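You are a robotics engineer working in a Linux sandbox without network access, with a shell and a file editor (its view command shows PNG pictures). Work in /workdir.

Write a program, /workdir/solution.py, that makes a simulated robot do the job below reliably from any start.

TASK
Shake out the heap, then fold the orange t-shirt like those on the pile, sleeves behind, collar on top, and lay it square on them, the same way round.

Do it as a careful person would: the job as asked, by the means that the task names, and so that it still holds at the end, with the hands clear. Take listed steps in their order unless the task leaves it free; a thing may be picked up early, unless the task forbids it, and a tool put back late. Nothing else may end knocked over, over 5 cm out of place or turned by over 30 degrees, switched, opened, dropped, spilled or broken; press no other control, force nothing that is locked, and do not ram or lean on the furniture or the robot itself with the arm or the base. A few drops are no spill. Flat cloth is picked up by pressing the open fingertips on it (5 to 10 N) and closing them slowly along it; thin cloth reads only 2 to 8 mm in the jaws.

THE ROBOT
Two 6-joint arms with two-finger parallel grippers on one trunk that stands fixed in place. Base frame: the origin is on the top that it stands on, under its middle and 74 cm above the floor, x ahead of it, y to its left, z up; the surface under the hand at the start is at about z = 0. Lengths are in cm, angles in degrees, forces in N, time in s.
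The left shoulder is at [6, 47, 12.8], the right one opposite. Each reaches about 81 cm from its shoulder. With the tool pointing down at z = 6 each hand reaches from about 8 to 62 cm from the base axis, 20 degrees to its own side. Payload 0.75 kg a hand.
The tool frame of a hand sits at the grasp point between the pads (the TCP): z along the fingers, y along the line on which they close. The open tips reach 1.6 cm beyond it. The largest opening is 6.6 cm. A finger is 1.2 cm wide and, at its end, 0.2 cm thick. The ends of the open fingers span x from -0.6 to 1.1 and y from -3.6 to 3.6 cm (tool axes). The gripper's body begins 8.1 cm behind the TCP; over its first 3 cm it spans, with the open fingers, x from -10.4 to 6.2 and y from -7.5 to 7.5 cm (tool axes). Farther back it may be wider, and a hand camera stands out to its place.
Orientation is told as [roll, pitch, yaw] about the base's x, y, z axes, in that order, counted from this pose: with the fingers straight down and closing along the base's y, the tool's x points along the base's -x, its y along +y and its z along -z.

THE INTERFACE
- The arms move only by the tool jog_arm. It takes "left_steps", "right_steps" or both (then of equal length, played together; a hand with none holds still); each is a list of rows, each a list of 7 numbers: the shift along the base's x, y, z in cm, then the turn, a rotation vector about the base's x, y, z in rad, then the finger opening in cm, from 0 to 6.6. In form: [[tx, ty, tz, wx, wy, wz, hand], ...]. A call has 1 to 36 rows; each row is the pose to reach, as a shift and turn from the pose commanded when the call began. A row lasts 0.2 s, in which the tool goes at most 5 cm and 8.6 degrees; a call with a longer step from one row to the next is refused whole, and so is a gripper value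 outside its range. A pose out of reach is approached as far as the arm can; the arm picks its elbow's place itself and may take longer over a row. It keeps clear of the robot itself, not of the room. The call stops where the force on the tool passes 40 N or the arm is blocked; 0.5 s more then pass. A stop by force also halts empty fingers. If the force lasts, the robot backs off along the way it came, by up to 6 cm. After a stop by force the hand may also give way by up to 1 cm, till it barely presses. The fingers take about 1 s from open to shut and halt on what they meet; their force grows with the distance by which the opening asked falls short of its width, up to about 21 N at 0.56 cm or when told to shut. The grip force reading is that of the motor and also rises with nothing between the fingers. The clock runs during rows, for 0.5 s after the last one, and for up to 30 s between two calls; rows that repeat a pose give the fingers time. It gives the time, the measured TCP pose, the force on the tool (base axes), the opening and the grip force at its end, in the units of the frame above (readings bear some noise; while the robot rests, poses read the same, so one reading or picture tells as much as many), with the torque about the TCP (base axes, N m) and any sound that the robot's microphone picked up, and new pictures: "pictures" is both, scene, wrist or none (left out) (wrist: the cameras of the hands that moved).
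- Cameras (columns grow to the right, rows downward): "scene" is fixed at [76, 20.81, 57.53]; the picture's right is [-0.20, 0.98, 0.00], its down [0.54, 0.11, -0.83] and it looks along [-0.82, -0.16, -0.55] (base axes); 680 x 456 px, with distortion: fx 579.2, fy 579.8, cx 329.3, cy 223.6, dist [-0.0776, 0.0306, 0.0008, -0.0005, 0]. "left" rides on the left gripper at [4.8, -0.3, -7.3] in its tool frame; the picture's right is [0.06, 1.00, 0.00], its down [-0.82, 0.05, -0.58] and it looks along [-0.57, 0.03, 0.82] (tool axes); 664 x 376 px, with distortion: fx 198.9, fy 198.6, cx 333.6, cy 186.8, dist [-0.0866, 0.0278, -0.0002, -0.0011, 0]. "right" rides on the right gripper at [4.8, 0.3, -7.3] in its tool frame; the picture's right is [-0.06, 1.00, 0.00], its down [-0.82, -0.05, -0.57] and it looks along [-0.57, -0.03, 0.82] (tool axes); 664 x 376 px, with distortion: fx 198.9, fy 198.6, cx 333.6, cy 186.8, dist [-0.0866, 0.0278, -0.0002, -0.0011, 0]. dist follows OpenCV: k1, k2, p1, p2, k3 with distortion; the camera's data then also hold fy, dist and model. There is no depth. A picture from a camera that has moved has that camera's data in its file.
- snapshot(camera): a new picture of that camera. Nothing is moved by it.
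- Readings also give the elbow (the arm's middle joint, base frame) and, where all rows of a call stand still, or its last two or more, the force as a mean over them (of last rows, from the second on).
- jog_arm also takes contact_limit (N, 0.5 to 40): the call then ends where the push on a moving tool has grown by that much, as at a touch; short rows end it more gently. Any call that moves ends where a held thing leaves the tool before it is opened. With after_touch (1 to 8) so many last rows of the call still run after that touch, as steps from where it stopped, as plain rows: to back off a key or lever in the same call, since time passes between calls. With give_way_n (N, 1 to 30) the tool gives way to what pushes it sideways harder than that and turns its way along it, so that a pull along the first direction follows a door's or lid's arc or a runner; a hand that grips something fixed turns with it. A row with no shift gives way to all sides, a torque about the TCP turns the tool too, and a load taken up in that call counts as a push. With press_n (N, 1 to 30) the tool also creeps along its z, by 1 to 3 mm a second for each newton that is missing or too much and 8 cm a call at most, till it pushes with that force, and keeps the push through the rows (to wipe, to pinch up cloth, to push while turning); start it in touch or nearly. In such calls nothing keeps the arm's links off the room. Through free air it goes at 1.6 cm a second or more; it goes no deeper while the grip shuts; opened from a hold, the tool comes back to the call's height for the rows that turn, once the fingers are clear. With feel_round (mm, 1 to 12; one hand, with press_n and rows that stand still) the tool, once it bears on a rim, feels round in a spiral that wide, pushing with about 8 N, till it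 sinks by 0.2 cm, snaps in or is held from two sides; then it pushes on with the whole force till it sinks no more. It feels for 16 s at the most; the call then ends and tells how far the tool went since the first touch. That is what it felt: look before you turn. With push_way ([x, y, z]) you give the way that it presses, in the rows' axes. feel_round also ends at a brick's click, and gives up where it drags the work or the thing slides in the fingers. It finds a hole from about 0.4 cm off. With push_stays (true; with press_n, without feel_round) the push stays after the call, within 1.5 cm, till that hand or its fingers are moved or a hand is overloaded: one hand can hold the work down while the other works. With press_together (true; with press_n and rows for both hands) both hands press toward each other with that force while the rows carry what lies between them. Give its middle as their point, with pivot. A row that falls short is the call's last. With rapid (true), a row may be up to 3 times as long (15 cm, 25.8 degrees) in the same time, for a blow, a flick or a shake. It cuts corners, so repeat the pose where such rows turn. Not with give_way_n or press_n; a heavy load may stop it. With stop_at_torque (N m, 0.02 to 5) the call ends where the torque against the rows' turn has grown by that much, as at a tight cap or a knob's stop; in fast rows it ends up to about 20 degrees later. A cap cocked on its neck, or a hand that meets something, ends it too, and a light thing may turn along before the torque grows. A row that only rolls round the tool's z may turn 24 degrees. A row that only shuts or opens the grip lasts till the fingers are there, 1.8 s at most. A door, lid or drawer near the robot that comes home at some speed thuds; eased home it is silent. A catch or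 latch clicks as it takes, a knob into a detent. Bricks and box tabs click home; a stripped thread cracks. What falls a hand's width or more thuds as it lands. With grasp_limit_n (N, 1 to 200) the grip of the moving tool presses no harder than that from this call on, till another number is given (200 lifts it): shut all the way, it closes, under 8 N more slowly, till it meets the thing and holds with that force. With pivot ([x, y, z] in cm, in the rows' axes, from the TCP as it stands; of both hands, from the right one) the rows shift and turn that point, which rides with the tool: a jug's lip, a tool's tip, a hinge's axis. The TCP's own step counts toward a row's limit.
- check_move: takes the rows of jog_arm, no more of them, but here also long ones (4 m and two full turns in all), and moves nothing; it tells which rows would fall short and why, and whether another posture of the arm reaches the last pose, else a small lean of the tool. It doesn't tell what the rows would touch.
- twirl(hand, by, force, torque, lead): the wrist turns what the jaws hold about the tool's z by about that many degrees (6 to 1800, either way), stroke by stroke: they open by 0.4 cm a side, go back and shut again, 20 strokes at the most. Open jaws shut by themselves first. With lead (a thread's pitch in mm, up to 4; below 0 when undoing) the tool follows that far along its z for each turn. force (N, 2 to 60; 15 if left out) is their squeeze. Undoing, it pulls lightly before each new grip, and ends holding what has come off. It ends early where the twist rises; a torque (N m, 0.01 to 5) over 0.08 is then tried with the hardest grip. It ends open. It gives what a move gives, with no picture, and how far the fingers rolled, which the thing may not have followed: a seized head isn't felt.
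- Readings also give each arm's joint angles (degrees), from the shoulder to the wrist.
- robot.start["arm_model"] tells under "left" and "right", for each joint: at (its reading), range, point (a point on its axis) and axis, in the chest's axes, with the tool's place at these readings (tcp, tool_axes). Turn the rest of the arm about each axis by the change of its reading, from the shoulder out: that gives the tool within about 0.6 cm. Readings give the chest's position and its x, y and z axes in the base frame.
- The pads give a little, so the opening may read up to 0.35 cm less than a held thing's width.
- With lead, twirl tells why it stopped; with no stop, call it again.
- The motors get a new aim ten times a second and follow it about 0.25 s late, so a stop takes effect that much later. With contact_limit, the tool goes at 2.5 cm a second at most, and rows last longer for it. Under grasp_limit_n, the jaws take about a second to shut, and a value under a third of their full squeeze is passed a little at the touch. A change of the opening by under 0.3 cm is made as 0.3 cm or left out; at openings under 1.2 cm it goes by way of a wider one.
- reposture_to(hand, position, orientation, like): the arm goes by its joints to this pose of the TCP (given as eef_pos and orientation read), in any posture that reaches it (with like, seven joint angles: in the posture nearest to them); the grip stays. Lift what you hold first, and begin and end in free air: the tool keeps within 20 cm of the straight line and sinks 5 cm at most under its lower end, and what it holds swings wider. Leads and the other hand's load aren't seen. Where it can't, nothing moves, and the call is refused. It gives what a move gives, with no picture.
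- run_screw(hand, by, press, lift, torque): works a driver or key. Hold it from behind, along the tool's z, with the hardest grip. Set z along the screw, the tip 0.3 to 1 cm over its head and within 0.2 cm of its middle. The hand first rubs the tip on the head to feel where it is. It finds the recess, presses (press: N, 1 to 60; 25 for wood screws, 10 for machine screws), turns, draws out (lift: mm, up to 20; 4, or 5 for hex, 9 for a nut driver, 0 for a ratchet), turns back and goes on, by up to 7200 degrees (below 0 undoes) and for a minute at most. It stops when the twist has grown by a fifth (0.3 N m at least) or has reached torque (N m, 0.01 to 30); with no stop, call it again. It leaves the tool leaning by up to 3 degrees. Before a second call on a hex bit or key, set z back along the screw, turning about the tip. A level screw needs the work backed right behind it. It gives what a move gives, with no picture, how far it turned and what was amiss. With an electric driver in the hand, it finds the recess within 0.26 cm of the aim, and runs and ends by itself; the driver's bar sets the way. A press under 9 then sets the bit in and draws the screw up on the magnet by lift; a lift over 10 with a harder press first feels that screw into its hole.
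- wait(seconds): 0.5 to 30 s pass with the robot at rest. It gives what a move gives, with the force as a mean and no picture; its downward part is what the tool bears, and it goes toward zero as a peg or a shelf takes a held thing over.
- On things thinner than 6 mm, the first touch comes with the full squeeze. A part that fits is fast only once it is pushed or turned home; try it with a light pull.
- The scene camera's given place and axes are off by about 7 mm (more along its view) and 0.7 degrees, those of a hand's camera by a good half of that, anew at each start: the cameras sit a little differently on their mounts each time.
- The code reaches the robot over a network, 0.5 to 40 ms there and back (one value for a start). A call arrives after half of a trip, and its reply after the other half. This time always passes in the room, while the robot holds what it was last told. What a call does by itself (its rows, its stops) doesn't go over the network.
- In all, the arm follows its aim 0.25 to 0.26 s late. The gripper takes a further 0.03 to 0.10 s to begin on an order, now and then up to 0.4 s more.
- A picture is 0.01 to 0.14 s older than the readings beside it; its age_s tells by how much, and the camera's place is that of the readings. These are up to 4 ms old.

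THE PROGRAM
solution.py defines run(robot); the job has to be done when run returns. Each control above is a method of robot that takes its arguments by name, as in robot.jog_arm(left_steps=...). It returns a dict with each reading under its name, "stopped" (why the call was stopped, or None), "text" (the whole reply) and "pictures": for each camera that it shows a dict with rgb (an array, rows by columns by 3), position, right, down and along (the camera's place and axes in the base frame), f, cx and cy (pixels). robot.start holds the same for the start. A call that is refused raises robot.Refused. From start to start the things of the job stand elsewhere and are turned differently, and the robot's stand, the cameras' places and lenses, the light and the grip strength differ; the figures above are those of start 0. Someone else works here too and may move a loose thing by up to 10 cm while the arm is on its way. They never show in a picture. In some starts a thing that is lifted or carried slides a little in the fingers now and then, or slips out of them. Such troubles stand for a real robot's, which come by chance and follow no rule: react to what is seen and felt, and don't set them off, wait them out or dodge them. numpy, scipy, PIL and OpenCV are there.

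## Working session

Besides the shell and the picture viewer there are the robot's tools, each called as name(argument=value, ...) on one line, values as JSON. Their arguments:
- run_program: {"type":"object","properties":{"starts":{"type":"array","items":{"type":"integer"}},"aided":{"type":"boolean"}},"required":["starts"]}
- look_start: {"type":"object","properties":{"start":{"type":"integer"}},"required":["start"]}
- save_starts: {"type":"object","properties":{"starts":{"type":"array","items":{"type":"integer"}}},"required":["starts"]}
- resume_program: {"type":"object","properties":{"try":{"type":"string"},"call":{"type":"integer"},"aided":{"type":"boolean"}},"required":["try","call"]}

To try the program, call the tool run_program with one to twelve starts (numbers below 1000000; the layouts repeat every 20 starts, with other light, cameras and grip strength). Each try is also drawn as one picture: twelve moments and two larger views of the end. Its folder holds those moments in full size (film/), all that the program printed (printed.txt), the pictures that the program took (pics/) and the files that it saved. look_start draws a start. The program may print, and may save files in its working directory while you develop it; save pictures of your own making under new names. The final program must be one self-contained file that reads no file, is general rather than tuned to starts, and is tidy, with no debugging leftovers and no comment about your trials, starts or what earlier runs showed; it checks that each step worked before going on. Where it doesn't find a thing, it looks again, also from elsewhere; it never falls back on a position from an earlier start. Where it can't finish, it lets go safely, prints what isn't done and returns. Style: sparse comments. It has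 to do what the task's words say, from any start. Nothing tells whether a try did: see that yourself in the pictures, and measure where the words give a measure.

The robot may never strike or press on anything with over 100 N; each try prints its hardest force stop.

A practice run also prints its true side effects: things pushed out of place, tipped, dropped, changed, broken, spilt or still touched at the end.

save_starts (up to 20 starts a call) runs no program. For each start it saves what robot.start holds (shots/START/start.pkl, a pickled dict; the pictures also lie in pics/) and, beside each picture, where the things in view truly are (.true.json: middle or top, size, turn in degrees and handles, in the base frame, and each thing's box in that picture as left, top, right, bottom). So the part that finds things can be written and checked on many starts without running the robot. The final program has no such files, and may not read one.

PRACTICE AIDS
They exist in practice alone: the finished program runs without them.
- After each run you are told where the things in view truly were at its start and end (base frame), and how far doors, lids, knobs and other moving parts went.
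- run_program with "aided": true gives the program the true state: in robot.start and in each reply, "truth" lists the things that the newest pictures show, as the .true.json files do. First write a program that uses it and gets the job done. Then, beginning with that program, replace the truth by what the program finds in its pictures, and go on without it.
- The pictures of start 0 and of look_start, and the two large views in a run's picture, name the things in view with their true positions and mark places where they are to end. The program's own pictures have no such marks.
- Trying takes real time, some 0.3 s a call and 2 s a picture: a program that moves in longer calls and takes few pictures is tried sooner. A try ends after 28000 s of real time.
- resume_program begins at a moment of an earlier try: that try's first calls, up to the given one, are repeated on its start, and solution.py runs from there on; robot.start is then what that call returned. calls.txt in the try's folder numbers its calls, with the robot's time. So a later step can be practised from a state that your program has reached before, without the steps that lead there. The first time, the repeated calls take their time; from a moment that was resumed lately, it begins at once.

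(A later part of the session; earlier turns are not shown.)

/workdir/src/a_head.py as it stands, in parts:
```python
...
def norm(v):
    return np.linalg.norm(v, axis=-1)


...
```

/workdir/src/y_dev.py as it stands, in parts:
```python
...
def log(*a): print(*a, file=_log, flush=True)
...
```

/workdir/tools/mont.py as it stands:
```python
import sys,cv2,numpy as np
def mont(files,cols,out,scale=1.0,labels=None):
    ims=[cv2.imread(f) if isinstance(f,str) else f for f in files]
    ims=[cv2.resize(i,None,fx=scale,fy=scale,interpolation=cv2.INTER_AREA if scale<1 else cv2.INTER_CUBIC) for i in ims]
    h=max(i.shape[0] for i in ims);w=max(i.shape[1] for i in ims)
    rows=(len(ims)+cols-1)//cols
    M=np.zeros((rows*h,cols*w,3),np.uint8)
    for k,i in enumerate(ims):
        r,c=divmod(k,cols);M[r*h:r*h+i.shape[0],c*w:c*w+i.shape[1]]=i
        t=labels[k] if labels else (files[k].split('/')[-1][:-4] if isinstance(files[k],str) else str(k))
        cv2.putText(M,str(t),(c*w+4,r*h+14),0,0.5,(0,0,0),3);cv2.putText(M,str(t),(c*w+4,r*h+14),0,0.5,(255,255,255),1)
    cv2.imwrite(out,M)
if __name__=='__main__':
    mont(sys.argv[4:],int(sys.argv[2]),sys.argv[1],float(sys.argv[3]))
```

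```bash
cd /workdir && cat tools/seq.py tools/last.sh tools/fake.py; K=6,7,8,9,12,13 python3 tools/seq.py '029*' .7; for k in 2 8 12; do echo == $k; tail -n 12 runs/029_start$k/log.txt | cut -c1-330; done
```

```text
# usage: seq.py RUNGLOB [scale] ; env K=starts, A/B = first/last survey, COLS
import sys,glob,pickle,os
sys.path[:0]=['tools']
from mont import mont
for f in 'a_head b_arms c_eyes d_shape'.split(): exec(open(f'src/{f}.py').read())
E=os.environ.get; rows=[]
for d in sorted(glob.glob('runs/'+sys.argv[1]),key=lambda s:(s.split('_start')[0],int(s.split('start')[1]))):
    k=d.split('start')[1]
    if E('K') and k not in E('K').split(','): continue
    r=[]
    for f in sorted(glob.glob(d+'/o[0-9]*.pkl'))[int(E('A',0)):int(E('B',99))]:
        D=pickle.load(open(f,'rb')); im=cv2.imread(f[:-3]+'png')
        c=lambda p: tuple(int(v) for v in np.round(to_cells(np.array(p[:2],float))))
        if D['score']>.5: cv2.polylines(im,[np.round(to_cells(place(D['pose'],PATTERN))).astype(np.int32)],True,(0,255,0))
        if D.get('truth') and not E('NT'):
            for i,p in enumerate(D['truth']['own_corners']+[D['truth']['neck']]): cv2.putText(im,'HHSSN'[i],tuple(np.array(c(p))+[-4,4]),0,.45,(0,0,0),2)
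        for m in D['marks']:
            if m[0]=='line': cv2.arrowedLine(im,c(m[1]),c(m[2]),(0,255,255),1)
            else: cv2.line(im,c(m[1]-2.2*m[2]),c(m[1]+2.2*m[2]),(255,255,255) if m[0]=='left' else (255,255,0),2)
        y0=c([0,D['lane']])[0]
        r.append((im[25:335,y0-150:y0+150],f"{k} {os.path.basename(f)[1:4]} {D['score']:.2f} {area(D['mask']):.0f}"))
    rows.append(r)
n=max(len(r) for r in rows)
if E('COLS'): a=sum(rows,[]); n=int(E('COLS'))
else: a=sum([r+[(np.zeros((10,10,3),np.uint8),'')]*(n-len(r)) for r in rows],[])
mont([x[0] for x in a],n,'v/a.png',float(sys.argv[2]) if len(sys.argv)>2 else .7,[x[1] for x in a])
#!/bin/bash
cd /workdir; d=$(ls -dt runs/* | head -1); echo $d $(date +%T); [ -z "$Q" ] && grep -v 'snap\|look\]' $d/log.txt | uniq | cut -c1-${W:-200}; tail -1 $d/calls.txt
python3 - $d <<'P'
import sys,glob,cv2,os
sys.path[:0]=['tools']
from mont import mont
d=sys.argv[1]; fs=sorted(glob.glob(d+'/s[0-9]*.png')+glob.glob(d+'/o[0-9]*.png'),key=os.path.getmtime)
fs=sorted(fs,key=lambda f:int(os.path.basename(f)[1:4]))
ims=[]
for f in fs:
    im=cv2.imread(f)
    ims.append(cv2.resize(im[30:340,40:500],None,fx=1.47,fy=1.47) if os.path.basename(f)[0]=='o' else im)
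mont(ims,int(os.environ.get('C',3)),'v/a.png',float(os.environ.get('S',.7)),[os.path.basename(f)[:-4] for f in fs])
P
# kinematic stand-in: replays stored pictures, checks row limits
import sys,pickle,glob,os,time
os.makedirs('/tmp/fake',exist_ok=True); src=open('/workdir/solution.py').read(); os.chdir('/tmp/fake')
if os.path.exists('log.txt'): os.remove('log.txt')
exec(src)
class Fake:
    Refused=Exception
    def __init__(s,k=3):
        s.start=pickle.load(open(f'/workdir/shots/{k}/start.pkl','rb')); s.s=dict(s.start); s.s['pictures']={}
    def jog_arm(s,**kw):
        r=dict(s.s); k=3 if kw.get('rapid') else 1
        for h in HANDS:
            rows=kw.get(h+'_steps')
            if rows is None: continue
            a=np.array(rows); assert 1<=len(a)<=36
            assert norm(np.diff(np.r_[np.zeros((1,3)),a[:,:3]],axis=0)).max()<=5*k
            Rs=Rotation.from_rotvec(np.r_[np.zeros((1,3)),a[:,3:6]]); assert np.degrees((Rs[1:]*Rs[:-1].inv()).magnitude()).max()<=8.6*k
            R0=Rotation.from_euler('xyz',r[h+'_orientation'],degrees=True)
            for i in range(len(a)):
                if not can_take(h,r[h+'_eef_pos']+a[i,:3],((Rs[i+1]*R0).as_matrix()@FINGERS_DOWN)[None],-0.7)[0]: log('   INFEASIBLE',h,i,r[h+'_eef_pos']+a[i,:3])
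            r[h+'_eef_pos']=list(r[h+'_eef_pos']+a[-1,:3]); r[h+'_orientation']=list((Rs[-1]*R0).as_euler('xyz',degrees=True)); r[h+'_gripper_width']=max(.4,round(a[-1,6],1))
        r['t']+=len(a)*.2+.5; r['text']='t:'; s.s=r; return r
== 2
      > left hand out of reach, approached as far as the arm can: row 1 (row 1: joint 3 at its end (1 is at the shoulder); short by 9.9 cm and 0.0 degrees)
#65 [shake] t=175.3 r=1556 n=6 l [36.7  8.1 48.5] [ 10 -48 -84] F[ 1 -1  3] w0.46 | r [ 35.8 -16.   47.1] [  0 -43  85] F[-7 -2 -8] w0.36
      > left hand out of reach, approached as far as the arm can: row 1 (row 1: joint 3 at its end (1 is at the shoulder); short by 0.3 cm and 3.0 degrees)
#66 [shake] t=176.3 r=1568 n=4 l [36.7  8.1 48.4] [ 10 -48 -84] F[ 8 -8 17] w0.46 | r [ 36.4 -15.9  36.4] [  1 -42  84] F[6 4 4] w0.36
      > left hand out of reach, approached as far as the arm can: row 1 (row 1: joint 3 at its end (1 is at the shoulder); short by 9.8 cm and 0.0 degrees)
TROUBLE a pose is out of reach
#67 [let_go] t=178.1 r=1596 n=9 l [36.8  8.  48.7] [ 11 -48 -84] F[ 2 -2  4] w2.94 | r [ 36.3 -16.   36.5] [  2 -42  83] F[ 0  0 -2] w3.04
      > left hand out of reach, approached as far as the arm can: row 2 (row 2: joint 3 at its end (1 is at the shoulder); short by 0.2 cm and 4.0 degrees)
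#68 [let_go] t=178.9 r=1605 n=7 l [36.9  8.  48.6] [ 11 -48 -84] F[ 6 -5 11] w2.94 | r [ 36.1 -16.1  38.2] [  1 -42  84] F[-5 -3 -5] w3.04
      > left hand out of reach, approached as far as the arm can: row 1 (row 1: joint 3 at its end (1 is at the shoulder); short by 0.8 cm and 5.0 degrees)
#69 [let_go] t=179.6 r=1609 n=7 l [37.1  7.6 49. ] [ 13 -50 -84] F[ 2 -1  1] w2.94 | r [ 36.2 -16.1  39. ] [  0 -42  84] F[-5 -2 -5] w3.04
      > left hand out of reach, approached as far as the arm can: row 1 (row 1: joint 3 at its end (1 is at the shoulder); short by 0.4 cm and 2.0 degrees)
== 8
      > left hand out of reach, approached as far as the arm can: row 5 (row 5: joint 3 at its end (1 is at the shoulder); short by 0.0 cm and 0.0 degrees)
#49 [stretch] t=137.5 r=1281 n=2 l [37.7 -1.2 46. ] [ 10 -57 -83] F[ 11 -13  16] w0.32
      > left hand out of reach, approached as far as the arm can: row 1 (row 1: joint 3 at its end (1 is at the shoulder); short by 1.7 cm and 6.0 degrees)
#50 [stretch] t=138.2 r=1292 n=2 l [37.7 -1.3 46.2] [ 10 -57 -84] F[ 16 -17  25] w0.32
      > left hand out of reach, approached as far as the arm can: row 1 (row 1: joint 3 at its end (1 is at the shoulder); short by 1.3 cm and 5.0 degrees)
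TROUBLE a pose is out of reach
#51 [let_go] t=139.8 r=1318 n=9 l [37.7 -1.3 46.3] [ 11 -58 -84] F[ 11 -12  18] w3.02 | r [ 37.  -19.3  48.4] [  0 -44  84] F[ 9  4 11] w2.96
      > left hand out of reach, approached as far as the arm can: row 2 (row 2: joint 3 at its end (1 is at the shoulder); short by 0.2 cm and 4.0 degrees)
#52 [let_go] t=140.6 r=1327 n=7 l [37.8 -1.5 46.6] [ 12 -58 -85] F[ 6 -7  6] w3.02 | r [ 36.8 -19.4  49.6] [ -2 -47  84] F[ 0  1 -1] w2.96
      > left hand out of reach, approached as far as the arm can: row 1 (row 1: joint 3 at its end (1 is at the shoulder); short by 0.8 cm and 5.0 degrees)
#53 [let_go] t=141.3 r=1329 n=6 l [37.9 -1.7 46.9] [ 13 -59 -85] F[ 10 -10  12] w3.02 | r [ 36.7 -19.6  51.4] [ -6 -51  86] F[ 7  3 10] w2.96
      > left hand out of reach, approached as far as the arm can: row 1 (row 1: joint 3 at its end (1 is at the shoulder); short by 1.5 cm and 6.0 degrees)
== 12
      > left hand out of reach, approached as far as the arm can: row 1 (row 1: joint 3 at its end (1 is at the shoulder); short by 9.9 cm and 0.0 degrees)
#53 [shake] t=133.2 r=1250 n=6 l [36.5  1.9 45.9] [ 11 -50 -84] F[ 6 -8 11] w0.45 | r [ 35.8 -23.5  47. ] [  0 -40  84] F[-4  0 -6] w0.48
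      > left hand out of reach, approached as far as the arm can: row 1 (row 1: joint 3 at its end (1 is at the shoulder); short by 0.2 cm and 4.0 degrees)
#54 [shake] t=134.0 r=1262 n=4 l [36.6  1.9 45.9] [ 11 -50 -84] F[  9 -10  15] w0.45 | r [ 36.3 -23.4  37.1] [  1 -40  84] F[6 2 4] w0.48
      > left hand out of reach, approached as far as the arm can: row 1 (row 1: joint 3 at its end (1 is at the shoulder); short by 9.6 cm and 1.0 degrees)
TROUBLE a pose is out of reach
#55 [let_go] t=135.6 r=1293 n=8 l [36.6  1.9 46. ] [ 11 -50 -84] F[ 7 -8 12] w3.05 | r [ 36.3 -23.5  36.9] [  1 -40  84] F[ 0  0 -2] w2.97
      > left hand out of reach, approached as far as the arm can: row 2 (row 2: joint 3 at its end (1 is at the shoulder); short by 0.2 cm and 4.0 degrees)
#56 [let_go] t=136.3 r=1302 n=7 l [36.8  1.6 46.2] [ 13 -50 -85] F[ 8 -9 13] w3.05 | r [ 36.  -23.6  38.4] [  0 -40  84] F[-4 -1 -5] w2.97
      > left hand out of reach, approached as far as the arm can: row 1 (row 1: joint 3 at its end (1 is at the shoulder); short by 0.4 cm and 2.0 degrees)
#57 [let_go] t=137.1 r=1306 n=6 l [37.   1.4 46.3] [ 15 -51 -85] F[ 12 -15  22] w3.05 | r [ 36.1 -23.6  40. ] [  0 -40  84] F[-5 -1 -6] w2.97
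      > left hand out of reach, approached as far as the arm can: row 1 (row 1: joint 3 at its end (1 is at the shoulder); short by 1.5 cm and 7.0 degrees)
```

View /workdir/v/a.png

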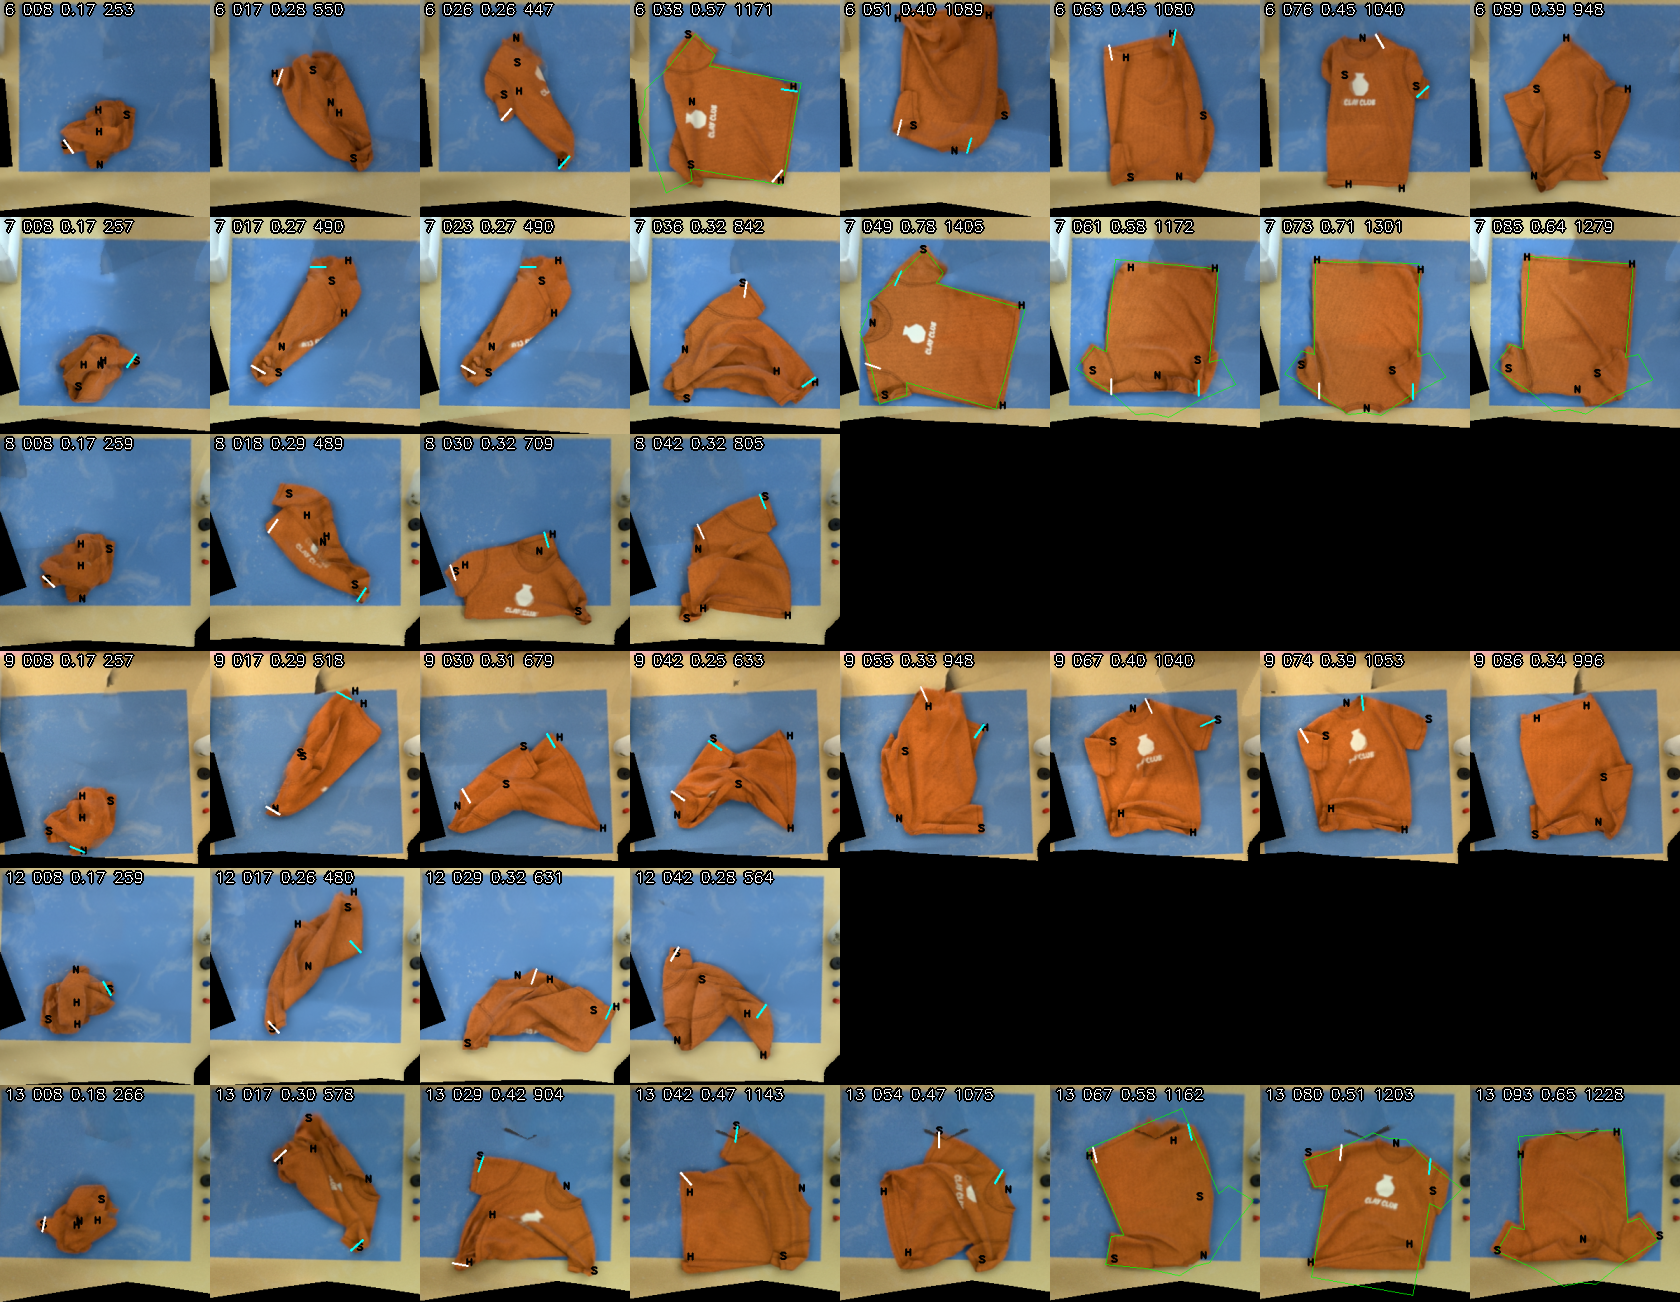

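```bash
cd /workdir && cat > /tmp/cost.py <<'E'
import re,glob,collections,pickle,os,numpy as np
c=collections.defaultdict(lambda:[0,0,0])
for f in glob.glob('runs/029*/log.txt'):
    t0=r0=0
    for l in open(f):
        m=re.match(r'#(\d+) \[(\w+)\] t=([\d.]+) r=(\d+)',l)
        if m:
            t,r=float(m[3]),float(m[4]); a=c[m[2]]; a[0]+=1;a[1]+=t-t0;a[2]+=r-r0;t0,r0=t,r
for k,a in c.items(): print(k,a[0],'sim %.1f real %.1f ratio %.1f tot %.0f'%(a[1]/a[0],a[2]/a[0],a[2]/a[1],a[2]/12))
for d in sorted(glob.glob('runs/029*')):
    L=open(d+'/log.txt').read().split('SURVEY ')[1:]
    for s in L:
        D=pickle.load(open(d+'/'+s[:4]+'.pkl','rb'))
        p=[l for l in s.split('\n') if '[pinch]' in l]
        st=[l for l in s.split('\n') if '[shake]' in l]
        if len(p)<2 or not D['truth']: continue
        ws=dict(re.findall(r'([lr]) \[[^\]]*\] \[[^\]]*\] F\[[^\]]*\] w([\d.-]+)',p[-1]))
        F=np.array(D['truth']['own_corners']+[D['truth']['neck']])[:,:2]
        out=[]
        for h,pt,_ in D['marks']:
            dd=np.linalg.norm(F-pt,axis=1)
            out.append('%s w%s %-14s'%(h[0],ws.get(h[0]),','.join('%s%.0f'%(['H0','H1','S1','S0','N'][i]+':',dd[i]) for i in np.argsort(dd) if dd[i]<6.5)))
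        sp=''
        if st:
            P=re.findall(r'[lr] \[([^\]]*)\]',st[0])
            if len(P)==2: sp='span %.0f'%np.linalg.norm(np.array(P[0].split(),float)-np.array(P[1].split(),float))
        print(d[14:],s[1:4],'%.2f %4.0f'%(D['score'],D['mask'].sum()*.04),' '.join(out),sp)
E
python3 /tmp/cost.py
```

```text
look 245 sim 1.9 real 5.6 ratio 3.0 tot 115
set_down 80 sim 4.4 real 10.2 ratio 2.3 tot 68
pinch 147 sim 3.9 real 47.9 ratio 12.1 tot 587
shake_out 34 sim 4.0 real 54.3 ratio 13.5 tot 154
shake 76 sim 3.1 real 32.7 ratio 10.4 tot 207
let_go 82 sim 2.7 real 26.4 ratio 10.0 tot 181
spread 246 sim 2.4 real 27.9 ratio 11.4 tot 573
stretch 58 sim 2.1 real 21.3 ratio 10.2 tot 103
0 008 0.17  251 l w0.63 S1:1           
0 017 0.23  473 l w0.63                r w0.53 S1:1           span 35
0 029 0.37  658 l w0.59 S0:1,H0:2      r w0.42 H1:2,N:5       span 25
0 042 0.29  702 l w0.49 N:5            r w0.45 S1:2           span 28
0 054 0.33  562 l w0.35 S0:1,H0:6      r w0.49 H1:1           span 19
0 066 0.26  566 r w0.42 H0:1,S1:4      
1 008 0.17  254 l w0.63 S1:1           
1 017 0.27  556 l w0.37                r w0.49 S1:0           span 33
1 029 0.42  676 l w0.42 H1:2,N:6       r w0.52 S1:1           span 29
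1 042 0.58 1135 l w0.39 H0:3           r w0.49 H1:1           span 25
1 055 0.65 1254 l w0.36                r w0.37                span 26
1 067 0.68 1249 l w0.41                r w0.45                span 25
1 079 0.63 1212 l w0.45                r w0.42                span 25
12 008 0.17  259 r w0.59 S1:1           
12 017 0.26  480 l w0.39 S1:1           r w0.42                span 33
12 029 0.32  631 l w0.34 H1:5,N:5       r w0.39 H0:2,S0:5      span 25
12 042 0.28  564 l w0.45 S1:0           r w0.5 H1:4           span 27
13 008 0.18  266 l w0.33 S1:0           
13 017 0.30  578 l w0.63 H0:1           r w0.66 S1:1           span 33
13 029 0.42  904 l w0.36 H0:2           r w0.43 S0:2           span 29
13 042 0.47 1143 l w0.36 H1:4           r w0.4 S1:2           span 20
13 054 0.47 1075 l w0.2 S0:3           r w0.26 N:5            span 21
13 067 0.58 1162 l w0.43 H0:2           r w0.46 H1:5           span 28
13 080 0.51 1203 l w0.36                r w0.43                span 27
2 008 0.17  265 r w0.43 S1:1           
2 017 0.26  464 l w0.49 S1:1           r w0.43                span 36
2 030 0.43  776 l w0.59 S1:1           r w0.3 H1:2           span 31
2 042 0.61 1220 l w0.3 H1:3           r w0.4 H0:2           span 26
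2 055 0.65 1235 l w0.46 S1:6           r w0.36 S0:6           span 27
3 008 0.17  247 r w0.31 S1:1           
3 017 0.25  507 l w0.33 H1:5           r w0.53 H0:2           span 19
3 030 0.33  903 l w0.4 S0:2           r w0.33 H0:2           span 24
3 043 0.48 1000 l w0.62 S1:0           r w0.31 H1:1           span 27
3 056 0.67 1306 l w0.66 S0:1           r w0.44 H0:2           span 26
3 068 0.58 1218 l w0.35                r w0.33                span 26
3 080 0.56 1126 l w0.44 H0:3           r w0.4 H1:2           span 27
4 008 0.19  245 l w0.42 S1:1           
4 024 0.23  431 l w0.63 H0:1,S0:5      
4 034 0.24  403 l w0.25 N:2,S1:5       
4 044 0.25  532 l w0.46 H1:2,H0:6      r w0.44 S1:6           span 20
4 057 0.40  971 l w0.27 H0:2           r w0.42 S0:2           span 29
4 069 0.63 1320 l w0.4 H1:3           r w0.47 H0:2           span 27
5 008 0.19  265 l w0.42 S1:1           
5 017 0.25  473 l w0.53 H0:1           r w0.68 S1:1           span 39
5 029 0.30  790 l w0.38 H0:2           r w0.34 S0:2           span 29
5 041 0.59 1291 l w0.23                r w0.26                
5 049 0.45 1059 l w0.39 H1:1           r w0.36 S1:1           span 28
5 062 0.51 1122 l w0.4 H0:3           r w0.4 S0:2           span 26
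5 075 0.48 1112 l w0.34 H1:4           r w0.58 S1:1           span 22
6 008 0.17  253 l w0.68 S1:1           
6 017 0.28  550 l w0.47 H0:2           
6 026 0.26  447 l w0.47 S0:6           r w0.39 H0:1           span 21
6 038 0.57 1171 l w0.36 H0:2           r w0.44 H1:1           span 25
6 051 0.40 1089 l w0.52 S0:4           r w0.34 N:5            span 22
6 063 0.45 1080 l w0.47 H0:4           r w0.39 H1:1           span 20
6 076 0.45 1040 l w0.36 N:5            r w0.39 S1:2           span 19
7 008 0.17  257 r w0.36 S1:1           
7 023 0.27  490 l w0.35 S1:6           r w0.48 S0:6           span 35
7 036 0.32  842 l w0.36 S0:2           r w0.44 H0:2           span 33
7 049 0.78 1405 l w0.53                r w0.37                span 25
7 061 0.58 1172 l w0.3                r w0.4                span 25
7 073 0.71 1301 l w0.34                r w0.61                span 27
8 008 0.17  259 l w0.46 S1:1           
8 018 0.29  489 l w0.63                r w0.59 S1:3           span 32
8 030 0.32  709 l w0.44 S0:1,H0:4      r w0.32 H1:2,N:4       span 28
8 042 0.32  805 l w0.32 N:5            r w0.36 S1:2           
9 008 0.17  257 r w0.6 N:2            
9 017 0.29  518 l w0.28 N:1            r w0.24 H0:3,H1:6      span 40
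9 030 0.31  679 l w0.26 N:4            r w0.32 H1:3           span 29
9 042 0.25  633 l w0.28 N:5            r w0.4 S1:2           span 20
9 055 0.33  948 l w0.48 H0:4           r w0.38 H1:2           span 19
9 067 0.40 1040 l w0.0 N:5            r w0.4 S1:3           
9 074 0.39 1053 l w0.22 S0:6           r w0.44 N:5            span 21
```

```bash
cd /workdir && K=0,1,2,3,4,5 python3 tools/seq.py '029*' .7
```

```text
(no output)
```

View /workdir/v/a.png

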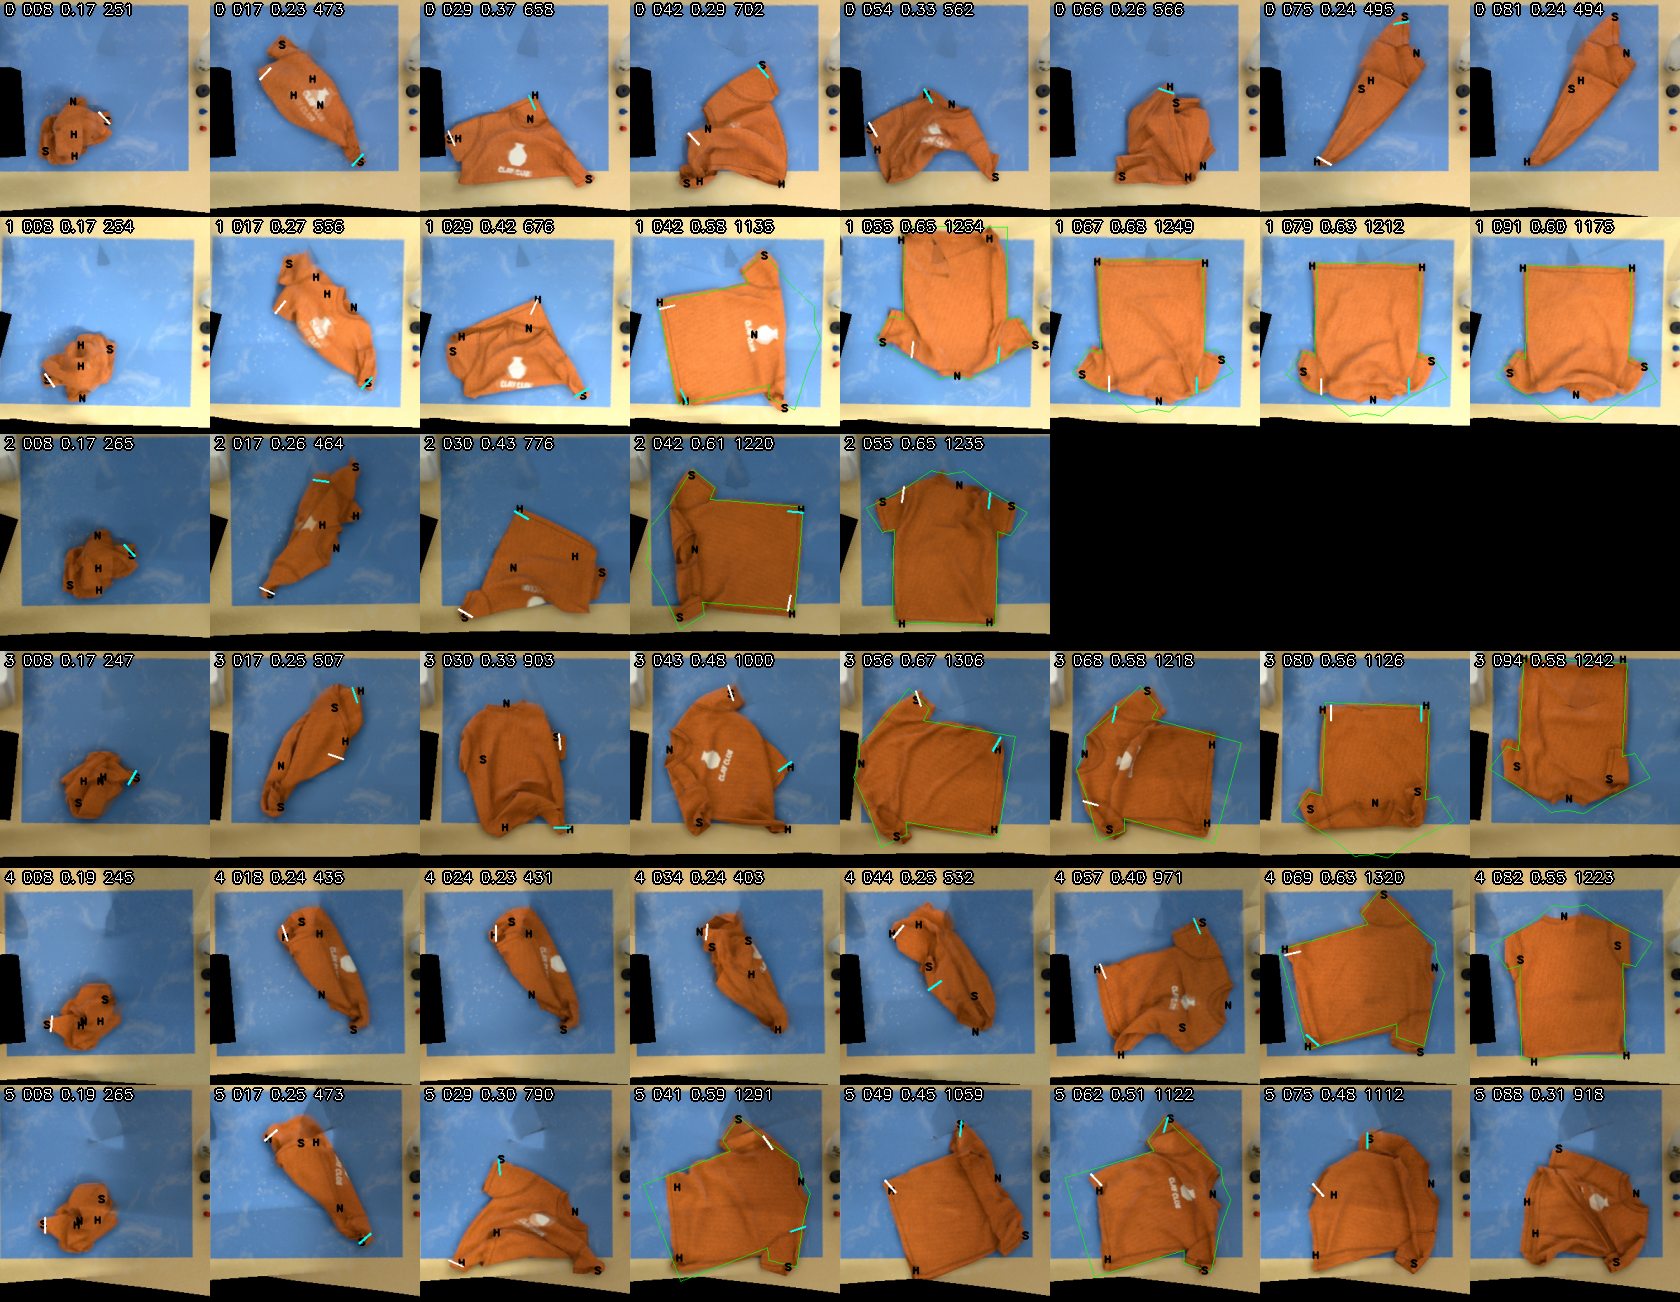

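```bash
cd /workdir && cat dev/com.py dev/e12.py dev/e13.py dev/e14.py; ls runs | tr '\n' ' '; grep -l "7.5" dev/e*.py
```

```text
def look(b, left=None, right=None, tag=''):
    res = b.go(left=left, right=right, pictures='wrist', tag='look')
    vs = []
    for h, p in res['pictures'].items():
        p = dict(p); p['cam'] = h; p['truth'] = res.get('truth')
        pickle.dump(p, open('p%03d_%s_%s.pkl' % (b.calls, h, tag), 'wb'))
        vs.append(View(p))
    b.tr = res.get('truth') or b.tr
    return vs

def survey(b, tag, first=False):
    yc = 0 if first else b.mat[1]
    vs = []
    for x, z in ((19, 30), (40, 26)):
        vs += look(b, ([x, yc + 14, z], ypr(0), 6.6), ([x, yc - 14, z], ypr(0), 6.6), tag)
    t = b.shirt()
    if first:
        for x in (38, 24): vs += look(b, left=([x, 34, 30], ypr(0), 6.6), tag=tag)
        b.mat, E = fit_mat(vs); log('mat', b.mat)
        pl = max([t for t in b.r.start['truth'] + b.tr if 'folded' in t['name']], key=lambda t: t['centre'][2])
        b.pile = dict(centre=np.array(pl['centre'][:2]), angle=pl['yaw'] + 90, length=22.9, width=18.9, height=4.2)
    else:
        for v in vs: align(v, b.mat)
    rgb, o, w, seen = plan_view(vs, 0.6, b.pile)
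    m = blobs(o, w)[0]
    im = np.clip(rgb, 0, 255).astype(np.uint8)[..., ::-1].copy()
    cv2.imwrite('o%03d_%s.png' % (b.calls, tag), im)
    pickle.dump(dict(mask=m, white=w, truth=t, mat=b.mat, pile=b.pile), open('o%03d_%s.pkl' % (b.calls, tag), 'wb'))
    log('SURVEY', tag, 'area', m.sum() * RES ** 2, {k: v for k, v in t.items() if k in ('own_corners', 'lies_open', 'neck', 'top_z')})
    return m, t

def shut(b, hands, w, force=5):
    for i in range(3):
        res = b.path(**{h: ([(None, None, w, 2)] if i == 0 else []) + [(None, None, 0, 5 if i == 0 else 2), (None, None, 0, 1)] for h in hands}, press_n=force, grasp_limit_n=6, tag='pinch')
        if not res['stopped']: break

def pinch(b, tg, w=5):
    b.path(**{h: [(np.r_[p[:2], 0] - 11 * R[:, 2], R, w), (np.r_[p[:2], 0] - 2.2 * R[:, 2],)] for h, (p, R) in tg.items()}, tag='down')
    shut(b, tg, w)

def tip_grasp(h, m, tip, across):
    near = m & (np.hypot(GX - tip[0], GY - tip[1]) < 5)
    d = middle(near) - tip; d /= np.linalg.norm(d)
    q = tip + d * (2.0 if across else 1.3)
    for dev in (0, 20, -20, 40, -40, 60, -60, 90):
        R = grasp_rot(h, q, heading(d) + 90 * across + dev, (0, 10, 20))
        if R is not None: return np.r_[q, 0], R
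    return np.r_[q, 0], grasp_rot(h, q, azim(h, q) + 90)

def drag(b, a, e, length):
    h = 'left'
    p = b.pos(h)
    R = lambda q, l: out(h, q, l)
    top = np.array([34, a[1] + 2, 52.])
    b.one(h, (p + [0, 0, 10],), (top, R(top, 60)), tag='lift')
    way = [(top + [0, 0, -10],), (top + [0, 0, -10],), (top,), (top,)] * 2
    b.one(h, *way, step=14, rapid=True, tag='shake')
    A = np.r_[a, length + 2]; Bq = np.r_[a, length - 6]; E = np.r_[e, 4]
    b.one(h, (A, R(A, 60)), (Bq, None, None, 3), (E, R(E, 25)), (None, None, 4, 2), (E + [0, 0, 14],), tag='lay')

def edge_grasp(h, q, jaw):
    for dev in (0, 15, -15, 30, -30, 45, -45, 60, -60, 90):
        R = grasp_rot(h, q, jaw + dev, (0, 10, 20))
        if R is not None: return np.r_[q, 0], R
    return np.r_[q, 0], grasp_rot(h, q, azim(h, q) + 90)

def preset(b):
    b.mat = np.array([41.79, -7.565, 47.87, 54.9, -0.012]); b.pile = dict(centre=np.array([32.7, 32.8]), angle=-6, length=22.9, width=18.9, height=4.2)

def arc(p, q, n=8, rise=0.85, z0=1.0, z1=2.5):
    r = np.linalg.norm(q - p) / 2
    return [np.r_[(p + q) / 2 + (p - q) / 2 * np.cos(t), z0 + (z1 - z0) * t / np.pi + rise * r * np.sin(t)] for t in np.linspace(0, np.pi, n + 1)[1:]]
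def stroke(b, moves, force=4, w=3):
    """moves: hand -> (from, to)"""
    tg = {h: edge_grasp(h, np.array(p, float), heading(np.array(q) - p) + 90 if np.linalg.norm(np.array(q) - p) > 0.1 else azim(h, p) + 90) for h, (p, q) in moves.items()}
    b.path(**{h: [(np.r_[b.pos(h)[:2], max(b.pos(h)[2], 9)], None, w), (p - 10 * R[:, 2], R, w), (p - 2.4 * R[:, 2],)] for h, (p, R) in tg.items()}, tag='down')
    b.path(**{h: [(None, None, w, 3), (b.pos(h) + np.r_[np.array(q) - p, 0],)] for h, (p, q) in moves.items()}, step=1.2, press_n=force, tag='stroke')
    b.path(**{h: [(b.pos(h) + [0, 0, 10],)] for h in moves}, tag='up')
def let_go(b, way, run=4.5):
    """way: hand -> direction of the wipe"""
    b.path(**{h: [(None, None, 2.5, 1), (b.pos(h) + np.r_[d * run, 0.3], None, None, 3), (b.pos(h) + np.r_[d * (run + 1), 12],)] for h, d in way.items()}, tag='release')

def pile_truth(b):
    b.snap('scene', 'pile')
    log('PILE', [(t['centre'], t['yaw'] + 90, t['tilt']) for t in b.tr if 'folded' in t['name']])

def run(robot):
    b = Bot(robot); preset(b)
    P = {'left': np.array([28.2, 3.3]), 'right': np.array([30.6, -12.0])}
    R = {h: ypr(-90 * SIDE[h] + 8, 28) for h in SH}
    b.path(**{h: [(np.r_[P[h] + [0, 4 * SIDE[h]], 16], R[h], 4)] for h in SH})
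    pinch(b, {h: (np.r_[P[h], 1.0], R[h]) for h in SH}, 4)
    p = {h: b.pos(h) for h in SH}; mid = (p['left'] + p['right']) / 2; half = np.linalg.norm(p['left'] - p['right']) / 2 + 0.3
    y0 = mid[1]
    b.path(**{h: [(p[h] + [1, 0, 5], None, 0)] for h in SH}, step=3)
    sym(b, half, [(34, 16), (36, 27), (22, 27), (22, 27, None, 2)], 90, 28, y0, step=3)
    b.snap('scene', 'hang')
    sym(b, half, [(24, 21), (33, 16), (43, 9), (49, 4.5), (50, 3.5)], 90, 28, y0, step=3)
    b.snap('scene', 'laid')
    b.path(**{h: [(None, None, 3.5, 1), (b.pos(h) + [0, 2 * SIDE[h], 1.5], None, None, 2), (b.pos(h) + [0, 6 * SIDE[h], 12],)] for h in SH}, tag='release')
    m, t = survey(b, 'flipped')
    b.snap('scene', 'end')
    c = np.array([32.6, 32.1]); n = unit(83)
    R = ypr(-97, 10)
    b.path(left=[(np.r_[c + n * 14, 20], R, 6.6), (np.r_[c + n * 13, 2.2],)], right=[([30, -25, 30], ypr(0))])
    b.one('left', (np.r_[c - n * 0, 2.2],), step=1.5)
    b.snap('scene', 'push')
    b.one('left', (np.r_[c + n * 2, 2.5],), (np.r_[c + n * 8, 25],))
    pile_truth(b)
def pile_truth(b):
    b.snap('scene', 'pile')
    log('PILE', [(t['centre'], t['yaw'] + 90, t['tilt']) for t in b.tr if 'folded' in t['name']])

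def run(robot):
    b = Bot(robot); preset(b)
    c = np.array([30.9, 22.6]); n = unit(76); e = np.array([32.6, 32.1])
    R = ypr(-104, -8)
    b.path(left=[(np.r_[c - n * 13, 20], R, 6.6), (np.r_[c - n * 12, 2.2],)])
    b.one('left', (np.r_[c - n * 9.7, 2.2],), (np.r_[e - unit(83) * 9.4, 2.2], ypr(-97, -8)), step=1.5)
    b.snap('scene', 'push')
    b.one('left', (b.pos('left') + np.r_[-n * 2, 0.5],), (b.pos('left') + np.r_[-n * 4, 25],))
    pile_truth(b)
def run(robot):
    b = Bot(robot); preset(b)
    c = np.array([38.0, -3.4]); r = 7.0
    for k in range(2):
        def at(h, a, z, lean=28):
            return (np.r_[c + SIDE[h] * r * unit(90 + a), z], ypr(-90 * SIDE[h] + a * 0.7, lean))
        b.path(**{h: [(at(h, -40, 14)[0] + [0, 3 * SIDE[h], 0], at(h, -40, 14)[1], 4), at(h, -40, 3.5)] for h in SH})
        z = {h: b.pos(h)[2] for h in SH}
        b.path(**{h: [(None, None, None, 4)] + [at(h, a, z[h]) for a in range(-30, 51, 10)] for h in SH}, press_n=3, tag='turn')
        b.path(**{h: [(b.pos(h) + [0, 0, 10],)] for h in SH})
        b.snap('scene', 'turn')
        m, t = survey(b, 'turned')
        c = middle(m)
002_start2 003_start2 003_start3 003_start4 003_start6 004_start6 005_start6 006_start6 007_start6 008_start0 008_start1 008_start2 008_start3 008_start4 008_start5 008_start6 008_start9 009_start3 010_start3 011_start3 012_start3 013_start3 014_start3 015_start3 016_start3 017_start3 018_start3 019_start3 020_start3 021_start3 022_start3 023_start3 024_start3 025_start3 026_start3 027_start3 028_start3 029_start0 029_start1 029_start12 029_start13 029_start2 029_start3 029_start4 029_start5 029_start6 029_start7 029_start8 029_start9 dev/e15.py
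```

```bash
cd /workdir && cat dev/e7.py dev/e9.py; python3 - <<'E'
import pickle
D=pickle.load(open('/workdir/runs/029_start2/o055.pkl','rb')); print(D['truth'],D['mat'],D['pile'],D['lane'])
E
grep -h 'PILE\|MAT' runs/029*/log.txt | cut -c1-150; sed -n 9,24p runs/029_start1/log.txt | cut -c1-220
```

```text
def edge_grasp(h, q, jaw):
    for dev in (0, 15, -15, 30, -30, 45, -45, 60, -60, 90):
        R = grasp_rot(h, q, jaw + dev, (0, 10, 20))
        if R is not None: return np.r_[q, 0], R
    return np.r_[q, 0], grasp_rot(h, q, azim(h, q) + 90)

def run(robot):
    b = Bot(robot)
    m, t = survey(b, 'a', True)
    o = outline(m); neck = np.array(t['neck'][:2]); yc = -3
    tg = {}
    for h in SH:
        y = neck[1] + SIDE[h] * 11
        x = o[abs(o[:, 1] - y) < 0.3, 0].max()
        tg[h] = edge_grasp(h, np.array([x - 1.3, y]), 0)
    log(tg)
    pinch(b, tg)
    b.snap('scene', 'pinch')
    b.path(**{h: [(b.pos(h) + [0, 0, 8],)] for h in SH})
    sym(b, 11.8, [(34, 44)], y0=yc, lean=35, yaw=75)
    sym(b, 11.8, [(34, 36), (34, 36), (34, 44), (34, 44)] * 2, y0=yc, step=14, rapid=True, lean=35, yaw=75)
    b.snap('scene', 'up')
    sym(b, 11.8, [(14, 42)], y0=yc, lean=30, yaw=90)
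    b.snap('scene', 'back')
    way = {h: [([x, yc + SIDE[h] * 11.8, z], ypr(-yaw * SIDE[h], l)) for x, z, yaw, l in ((20, 36, 90, 25), (30, 27, 85, 15), (45, 10, 80, 10), (55, 3, 75, 20))] for h in SH}
    b.path(**way, step=3.5)
    b.snap('scene', 'down')
    b.path(**{h: [(None, None, 2.5, 2), (b.pos(h) + [3, 0, 2],), (b.pos(h) + [0, 0, 14],)] for h in SH}, tag='release')
    m, t = survey(b, 'flat')
def run(robot):
    b = Bot(robot); preset(b)
    h = 'left'
    q = np.array([35.3, -3.5]); R = ypr(-90, 0)
    b.path(left=[(np.r_[q, 18], R, 5)], right=[([25, -35, 30], ypr(0))])
    pinch(b, {h: (np.r_[q, 1.0], R)}, 5)
    b.snap('scene', 'pinch')
    b.one(h, ([34, -3.5, 7], None, 0), ([33, -3.5, 15],), step=3)
    b.snap('scene', 'half')
    b.one(h, ([22, -3.5, 28], ypr(-90, 12)), (None, None, None, 3), step=3)
    b.snap('scene', 'up')
    vs = look(b, right=([45, -22, 22], ypr(100, 40), 6.6))
    cv2.imwrite('s%03d_hand.png' % b.calls, vs[0].rgb[..., ::-1])
    b.go(right=([25, -35, 30], ypr(0)))
    b.one(h, ([26, -3.5, 21],), ([34, -3.5, 14],), ([46, -3.5, 4.5], ypr(-90, 20)), step=3)
    b.snap('scene', 'laid')
    let_go(b, {h: unit(0)}, 3)
    m, t = survey(b, 'flipped')
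    b.snap('scene', 'end')
{'name': 'orange t-shirt', 'centre': [34.6, -4.8, 0.8], 'corners': [[48.0, 15.1, 0.8], [12.5, 9.5, 1.2], [12.4, -17.7, 1.2], [46.1, -24.0, 0.3]], 'top_z': 5.2, 'own_corners': [[13.1, -16.6, 0.2], [12.9, 8.4, 0.2], [47.6, 13.7, 0.3], [46.5, -23.0, 0.6]], 'lies_open': 0.82, 'neck': [52.5, -8.0, 0.2]} [42.54788422 -7.66951644  0.81585057 48.19394872 55.50812666] (array([ 34.32353973,  34.99995422, -18.47744751]), 22.077045440673828, 18.545671463012695, np.float64(3.4099932906205526)) -4.169516440537712
PILE [34.1 32.9  3.5] [21.9 18.2  3.6] true ([34.8, 32.9, 3.1], 5.0)
MAT [42.2  2.3  0.1 47.9 54.9] -1.161723947174087
PILE [ 30.   40.4 -15. ] [22.3 18.4  3.6] true ([29.5, 39.7, 3.1], -14.0)
MAT [37.4  2.5 -1.2 48.2 55.2] 0.0
PILE [31.4 26.5 20.4] [22.2 18.   3.5] true ([31.8, 26.6, 3.1], 22.0)
MAT [41.6 -7.9 -1.1 48.  55.2] -10.334098065901273
PILE [ 32.3  45.7 -18.1] [22.4 18.9  3.4] true ([32.5, 44.8, 3.1], -17.0)
MAT [41.5  2.7 -1.3 48.2 55.6] 0.0
PILE [ 34.3  35.  -18.5] [22.1 18.5  3.4] true ([35.4, 35.0, 3.1], -20.0)
MAT [42.5 -7.7  0.8 48.2 55.5] -4.169516440537712
PILE [32.2 32.7 -5.7] [22.4 18.6  3.4] true ([32.7, 32.8, 3.1], -6.0)
MAT [41.7 -7.5 -0.6 47.8 54.8] -4.01977883371714
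PILE [28.9 30.3  4.4] [22.3 18.1  3.4] true ([29.6, 30.7, 3.1], 3.0)
MAT [37.3 -2.4  0.9 47.3 54.2] -4.051572630009382
PILE [31.1 45.9 12.1] [21.6 17.8  4.3] true ([32.6, 45.7, 3.1], 11.0)
MAT [41.9  2.7  0.4 48.3 55.4] 0.0
PILE [31.1 38.4  4.7] [22.4 18.5  3.6] true ([31.6, 38.4, 3.1], 5.0)
MAT [42.2 -2.8 -0.2 48.3 55.3] 0.0
PILE [26.6 34.4 16.6] [22.3 18.2  3.8] true ([26.7, 33.8, 3.1], 17.0)
MAT [36.9 -7.4 -1.  48.3 55.6] -3.9064954996878765
PILE [31.8 26.7 19. ] [22.3 18.1  3.6] true ([32.2, 26.0, 3.1], 19.0)
MAT [42.3 -7.  -0.1 48.2 55.2] -10.033196014988452
PILE [23.4 26.4 14.7] [22.2 18.   3.4] true ([25.5, 26.5, 3.1], 12.0)
MAT [31.8 -6.9  2.3 47.3 54.2] -9.585989654362365
#7 [look] t=10.4 r=31 n=5 l [19.2 13.8 29.9] [ 0 -1  0] F[-2  6 -4] w6.6 | r [ 19.1 -13.3  29.7] [0 0 0] F[2 7 3] w6.6
#8 [look] t=12.0 r=36 n=5 l [40.1 13.8 25.9] [0 0 1] F[-6  6 -5] w6.6 | r [ 40.  -14.4  26.1] [0 0 0] F[-6 -6 -4] w6.6
SURVEY o008 area 254 print 0 score 0.17 [14.8 -4.2  2.3] 0.19
#9 [set_down] t=15.0 r=44 n=10 l [20.5 16.2  3. ] [ -1   0 -54] F[1 0 2] w4.53 | r [ 28.1 -35.9  28.1] [ 1  0 20] F[4 1 2] w6.6
#10 [pinch] t=19.9 r=116 n=8 l [20.2 15.9  2. ] [ -1   0 -54] F[-1 -1  8] w0.85
#11 [pinch] t=21.5 r=136 n=3 l [20.1 16.5  4.9] [  0   1 -55] F[ 1  0 -4] w0.63
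#12 [shake_out] t=24.6 r=185 n=13 l [36.4 13.5 53. ] [ -1 -56 -47] F[-3  4 -8] w0.63
#13 [shake] t=27.9 r=217 n=8 l [36.4 13.4 53.2] [ -1 -56 -47] F[-5  5 -9] w0.62
#14 [shake_out] t=33.0 r=278 n=23 l [ 21.8 -11.6   3.3] [  0 -25 -75] F[-3  7  0] w0.6
#15 [let_go] t=35.1 r=300 n=6 l [ 21.9 -11.7  13.3] [  0 -23 -75] F[ 0 -2 -3] w3.01
#16 [look] t=37.6 r=311 n=10 l [19.1 13.3 31.8] [ 2 -2  0] F[ 0  0 -2] w6.56 | r [ 19.  -14.2  30.1] [ 0 -1  0] F[-2 -5 -4] w6.6
#17 [look] t=39.2 r=315 n=5 l [40.  14.5 26.5] [-1  0  1] F[-5  7 -5] w6.56 | r [ 40.1 -14.2  25.9] [ 0  0 -1] F[-5 -6 -5] w6.6
SURVEY o017 area 556 print 26 score 0.27 [ 31.5   4.2 -57.2] 0.4
#18 [set_down] t=44.3 r=327 n=20 l [41.1 10.   2.5] [  -1    0 -132] F[0 0 3] w4.47 | r [ 19.4 -14.5   2.9] [ 0  0 48] F[1 1 2] w4.41
#19 [pinch] t=49.3 r=408 n=8 l [41.3  9.8  2.1] [   0    0 -132] F[ 2 -2  8] w1.18 | r [ 19.4 -14.5   1.8] [ 0  0 48] F[ 2  1 10] w0.49
#20 [pinch] t=50.4 r=427 n=3 l [40.8 10.4  4.1] [  -4    0 -132] F[ 2 -1 -4] w0.37 | r [ 19.2 -15.    4.7] [ 0  1 48] F[ 0  0 -4] w0.49
```

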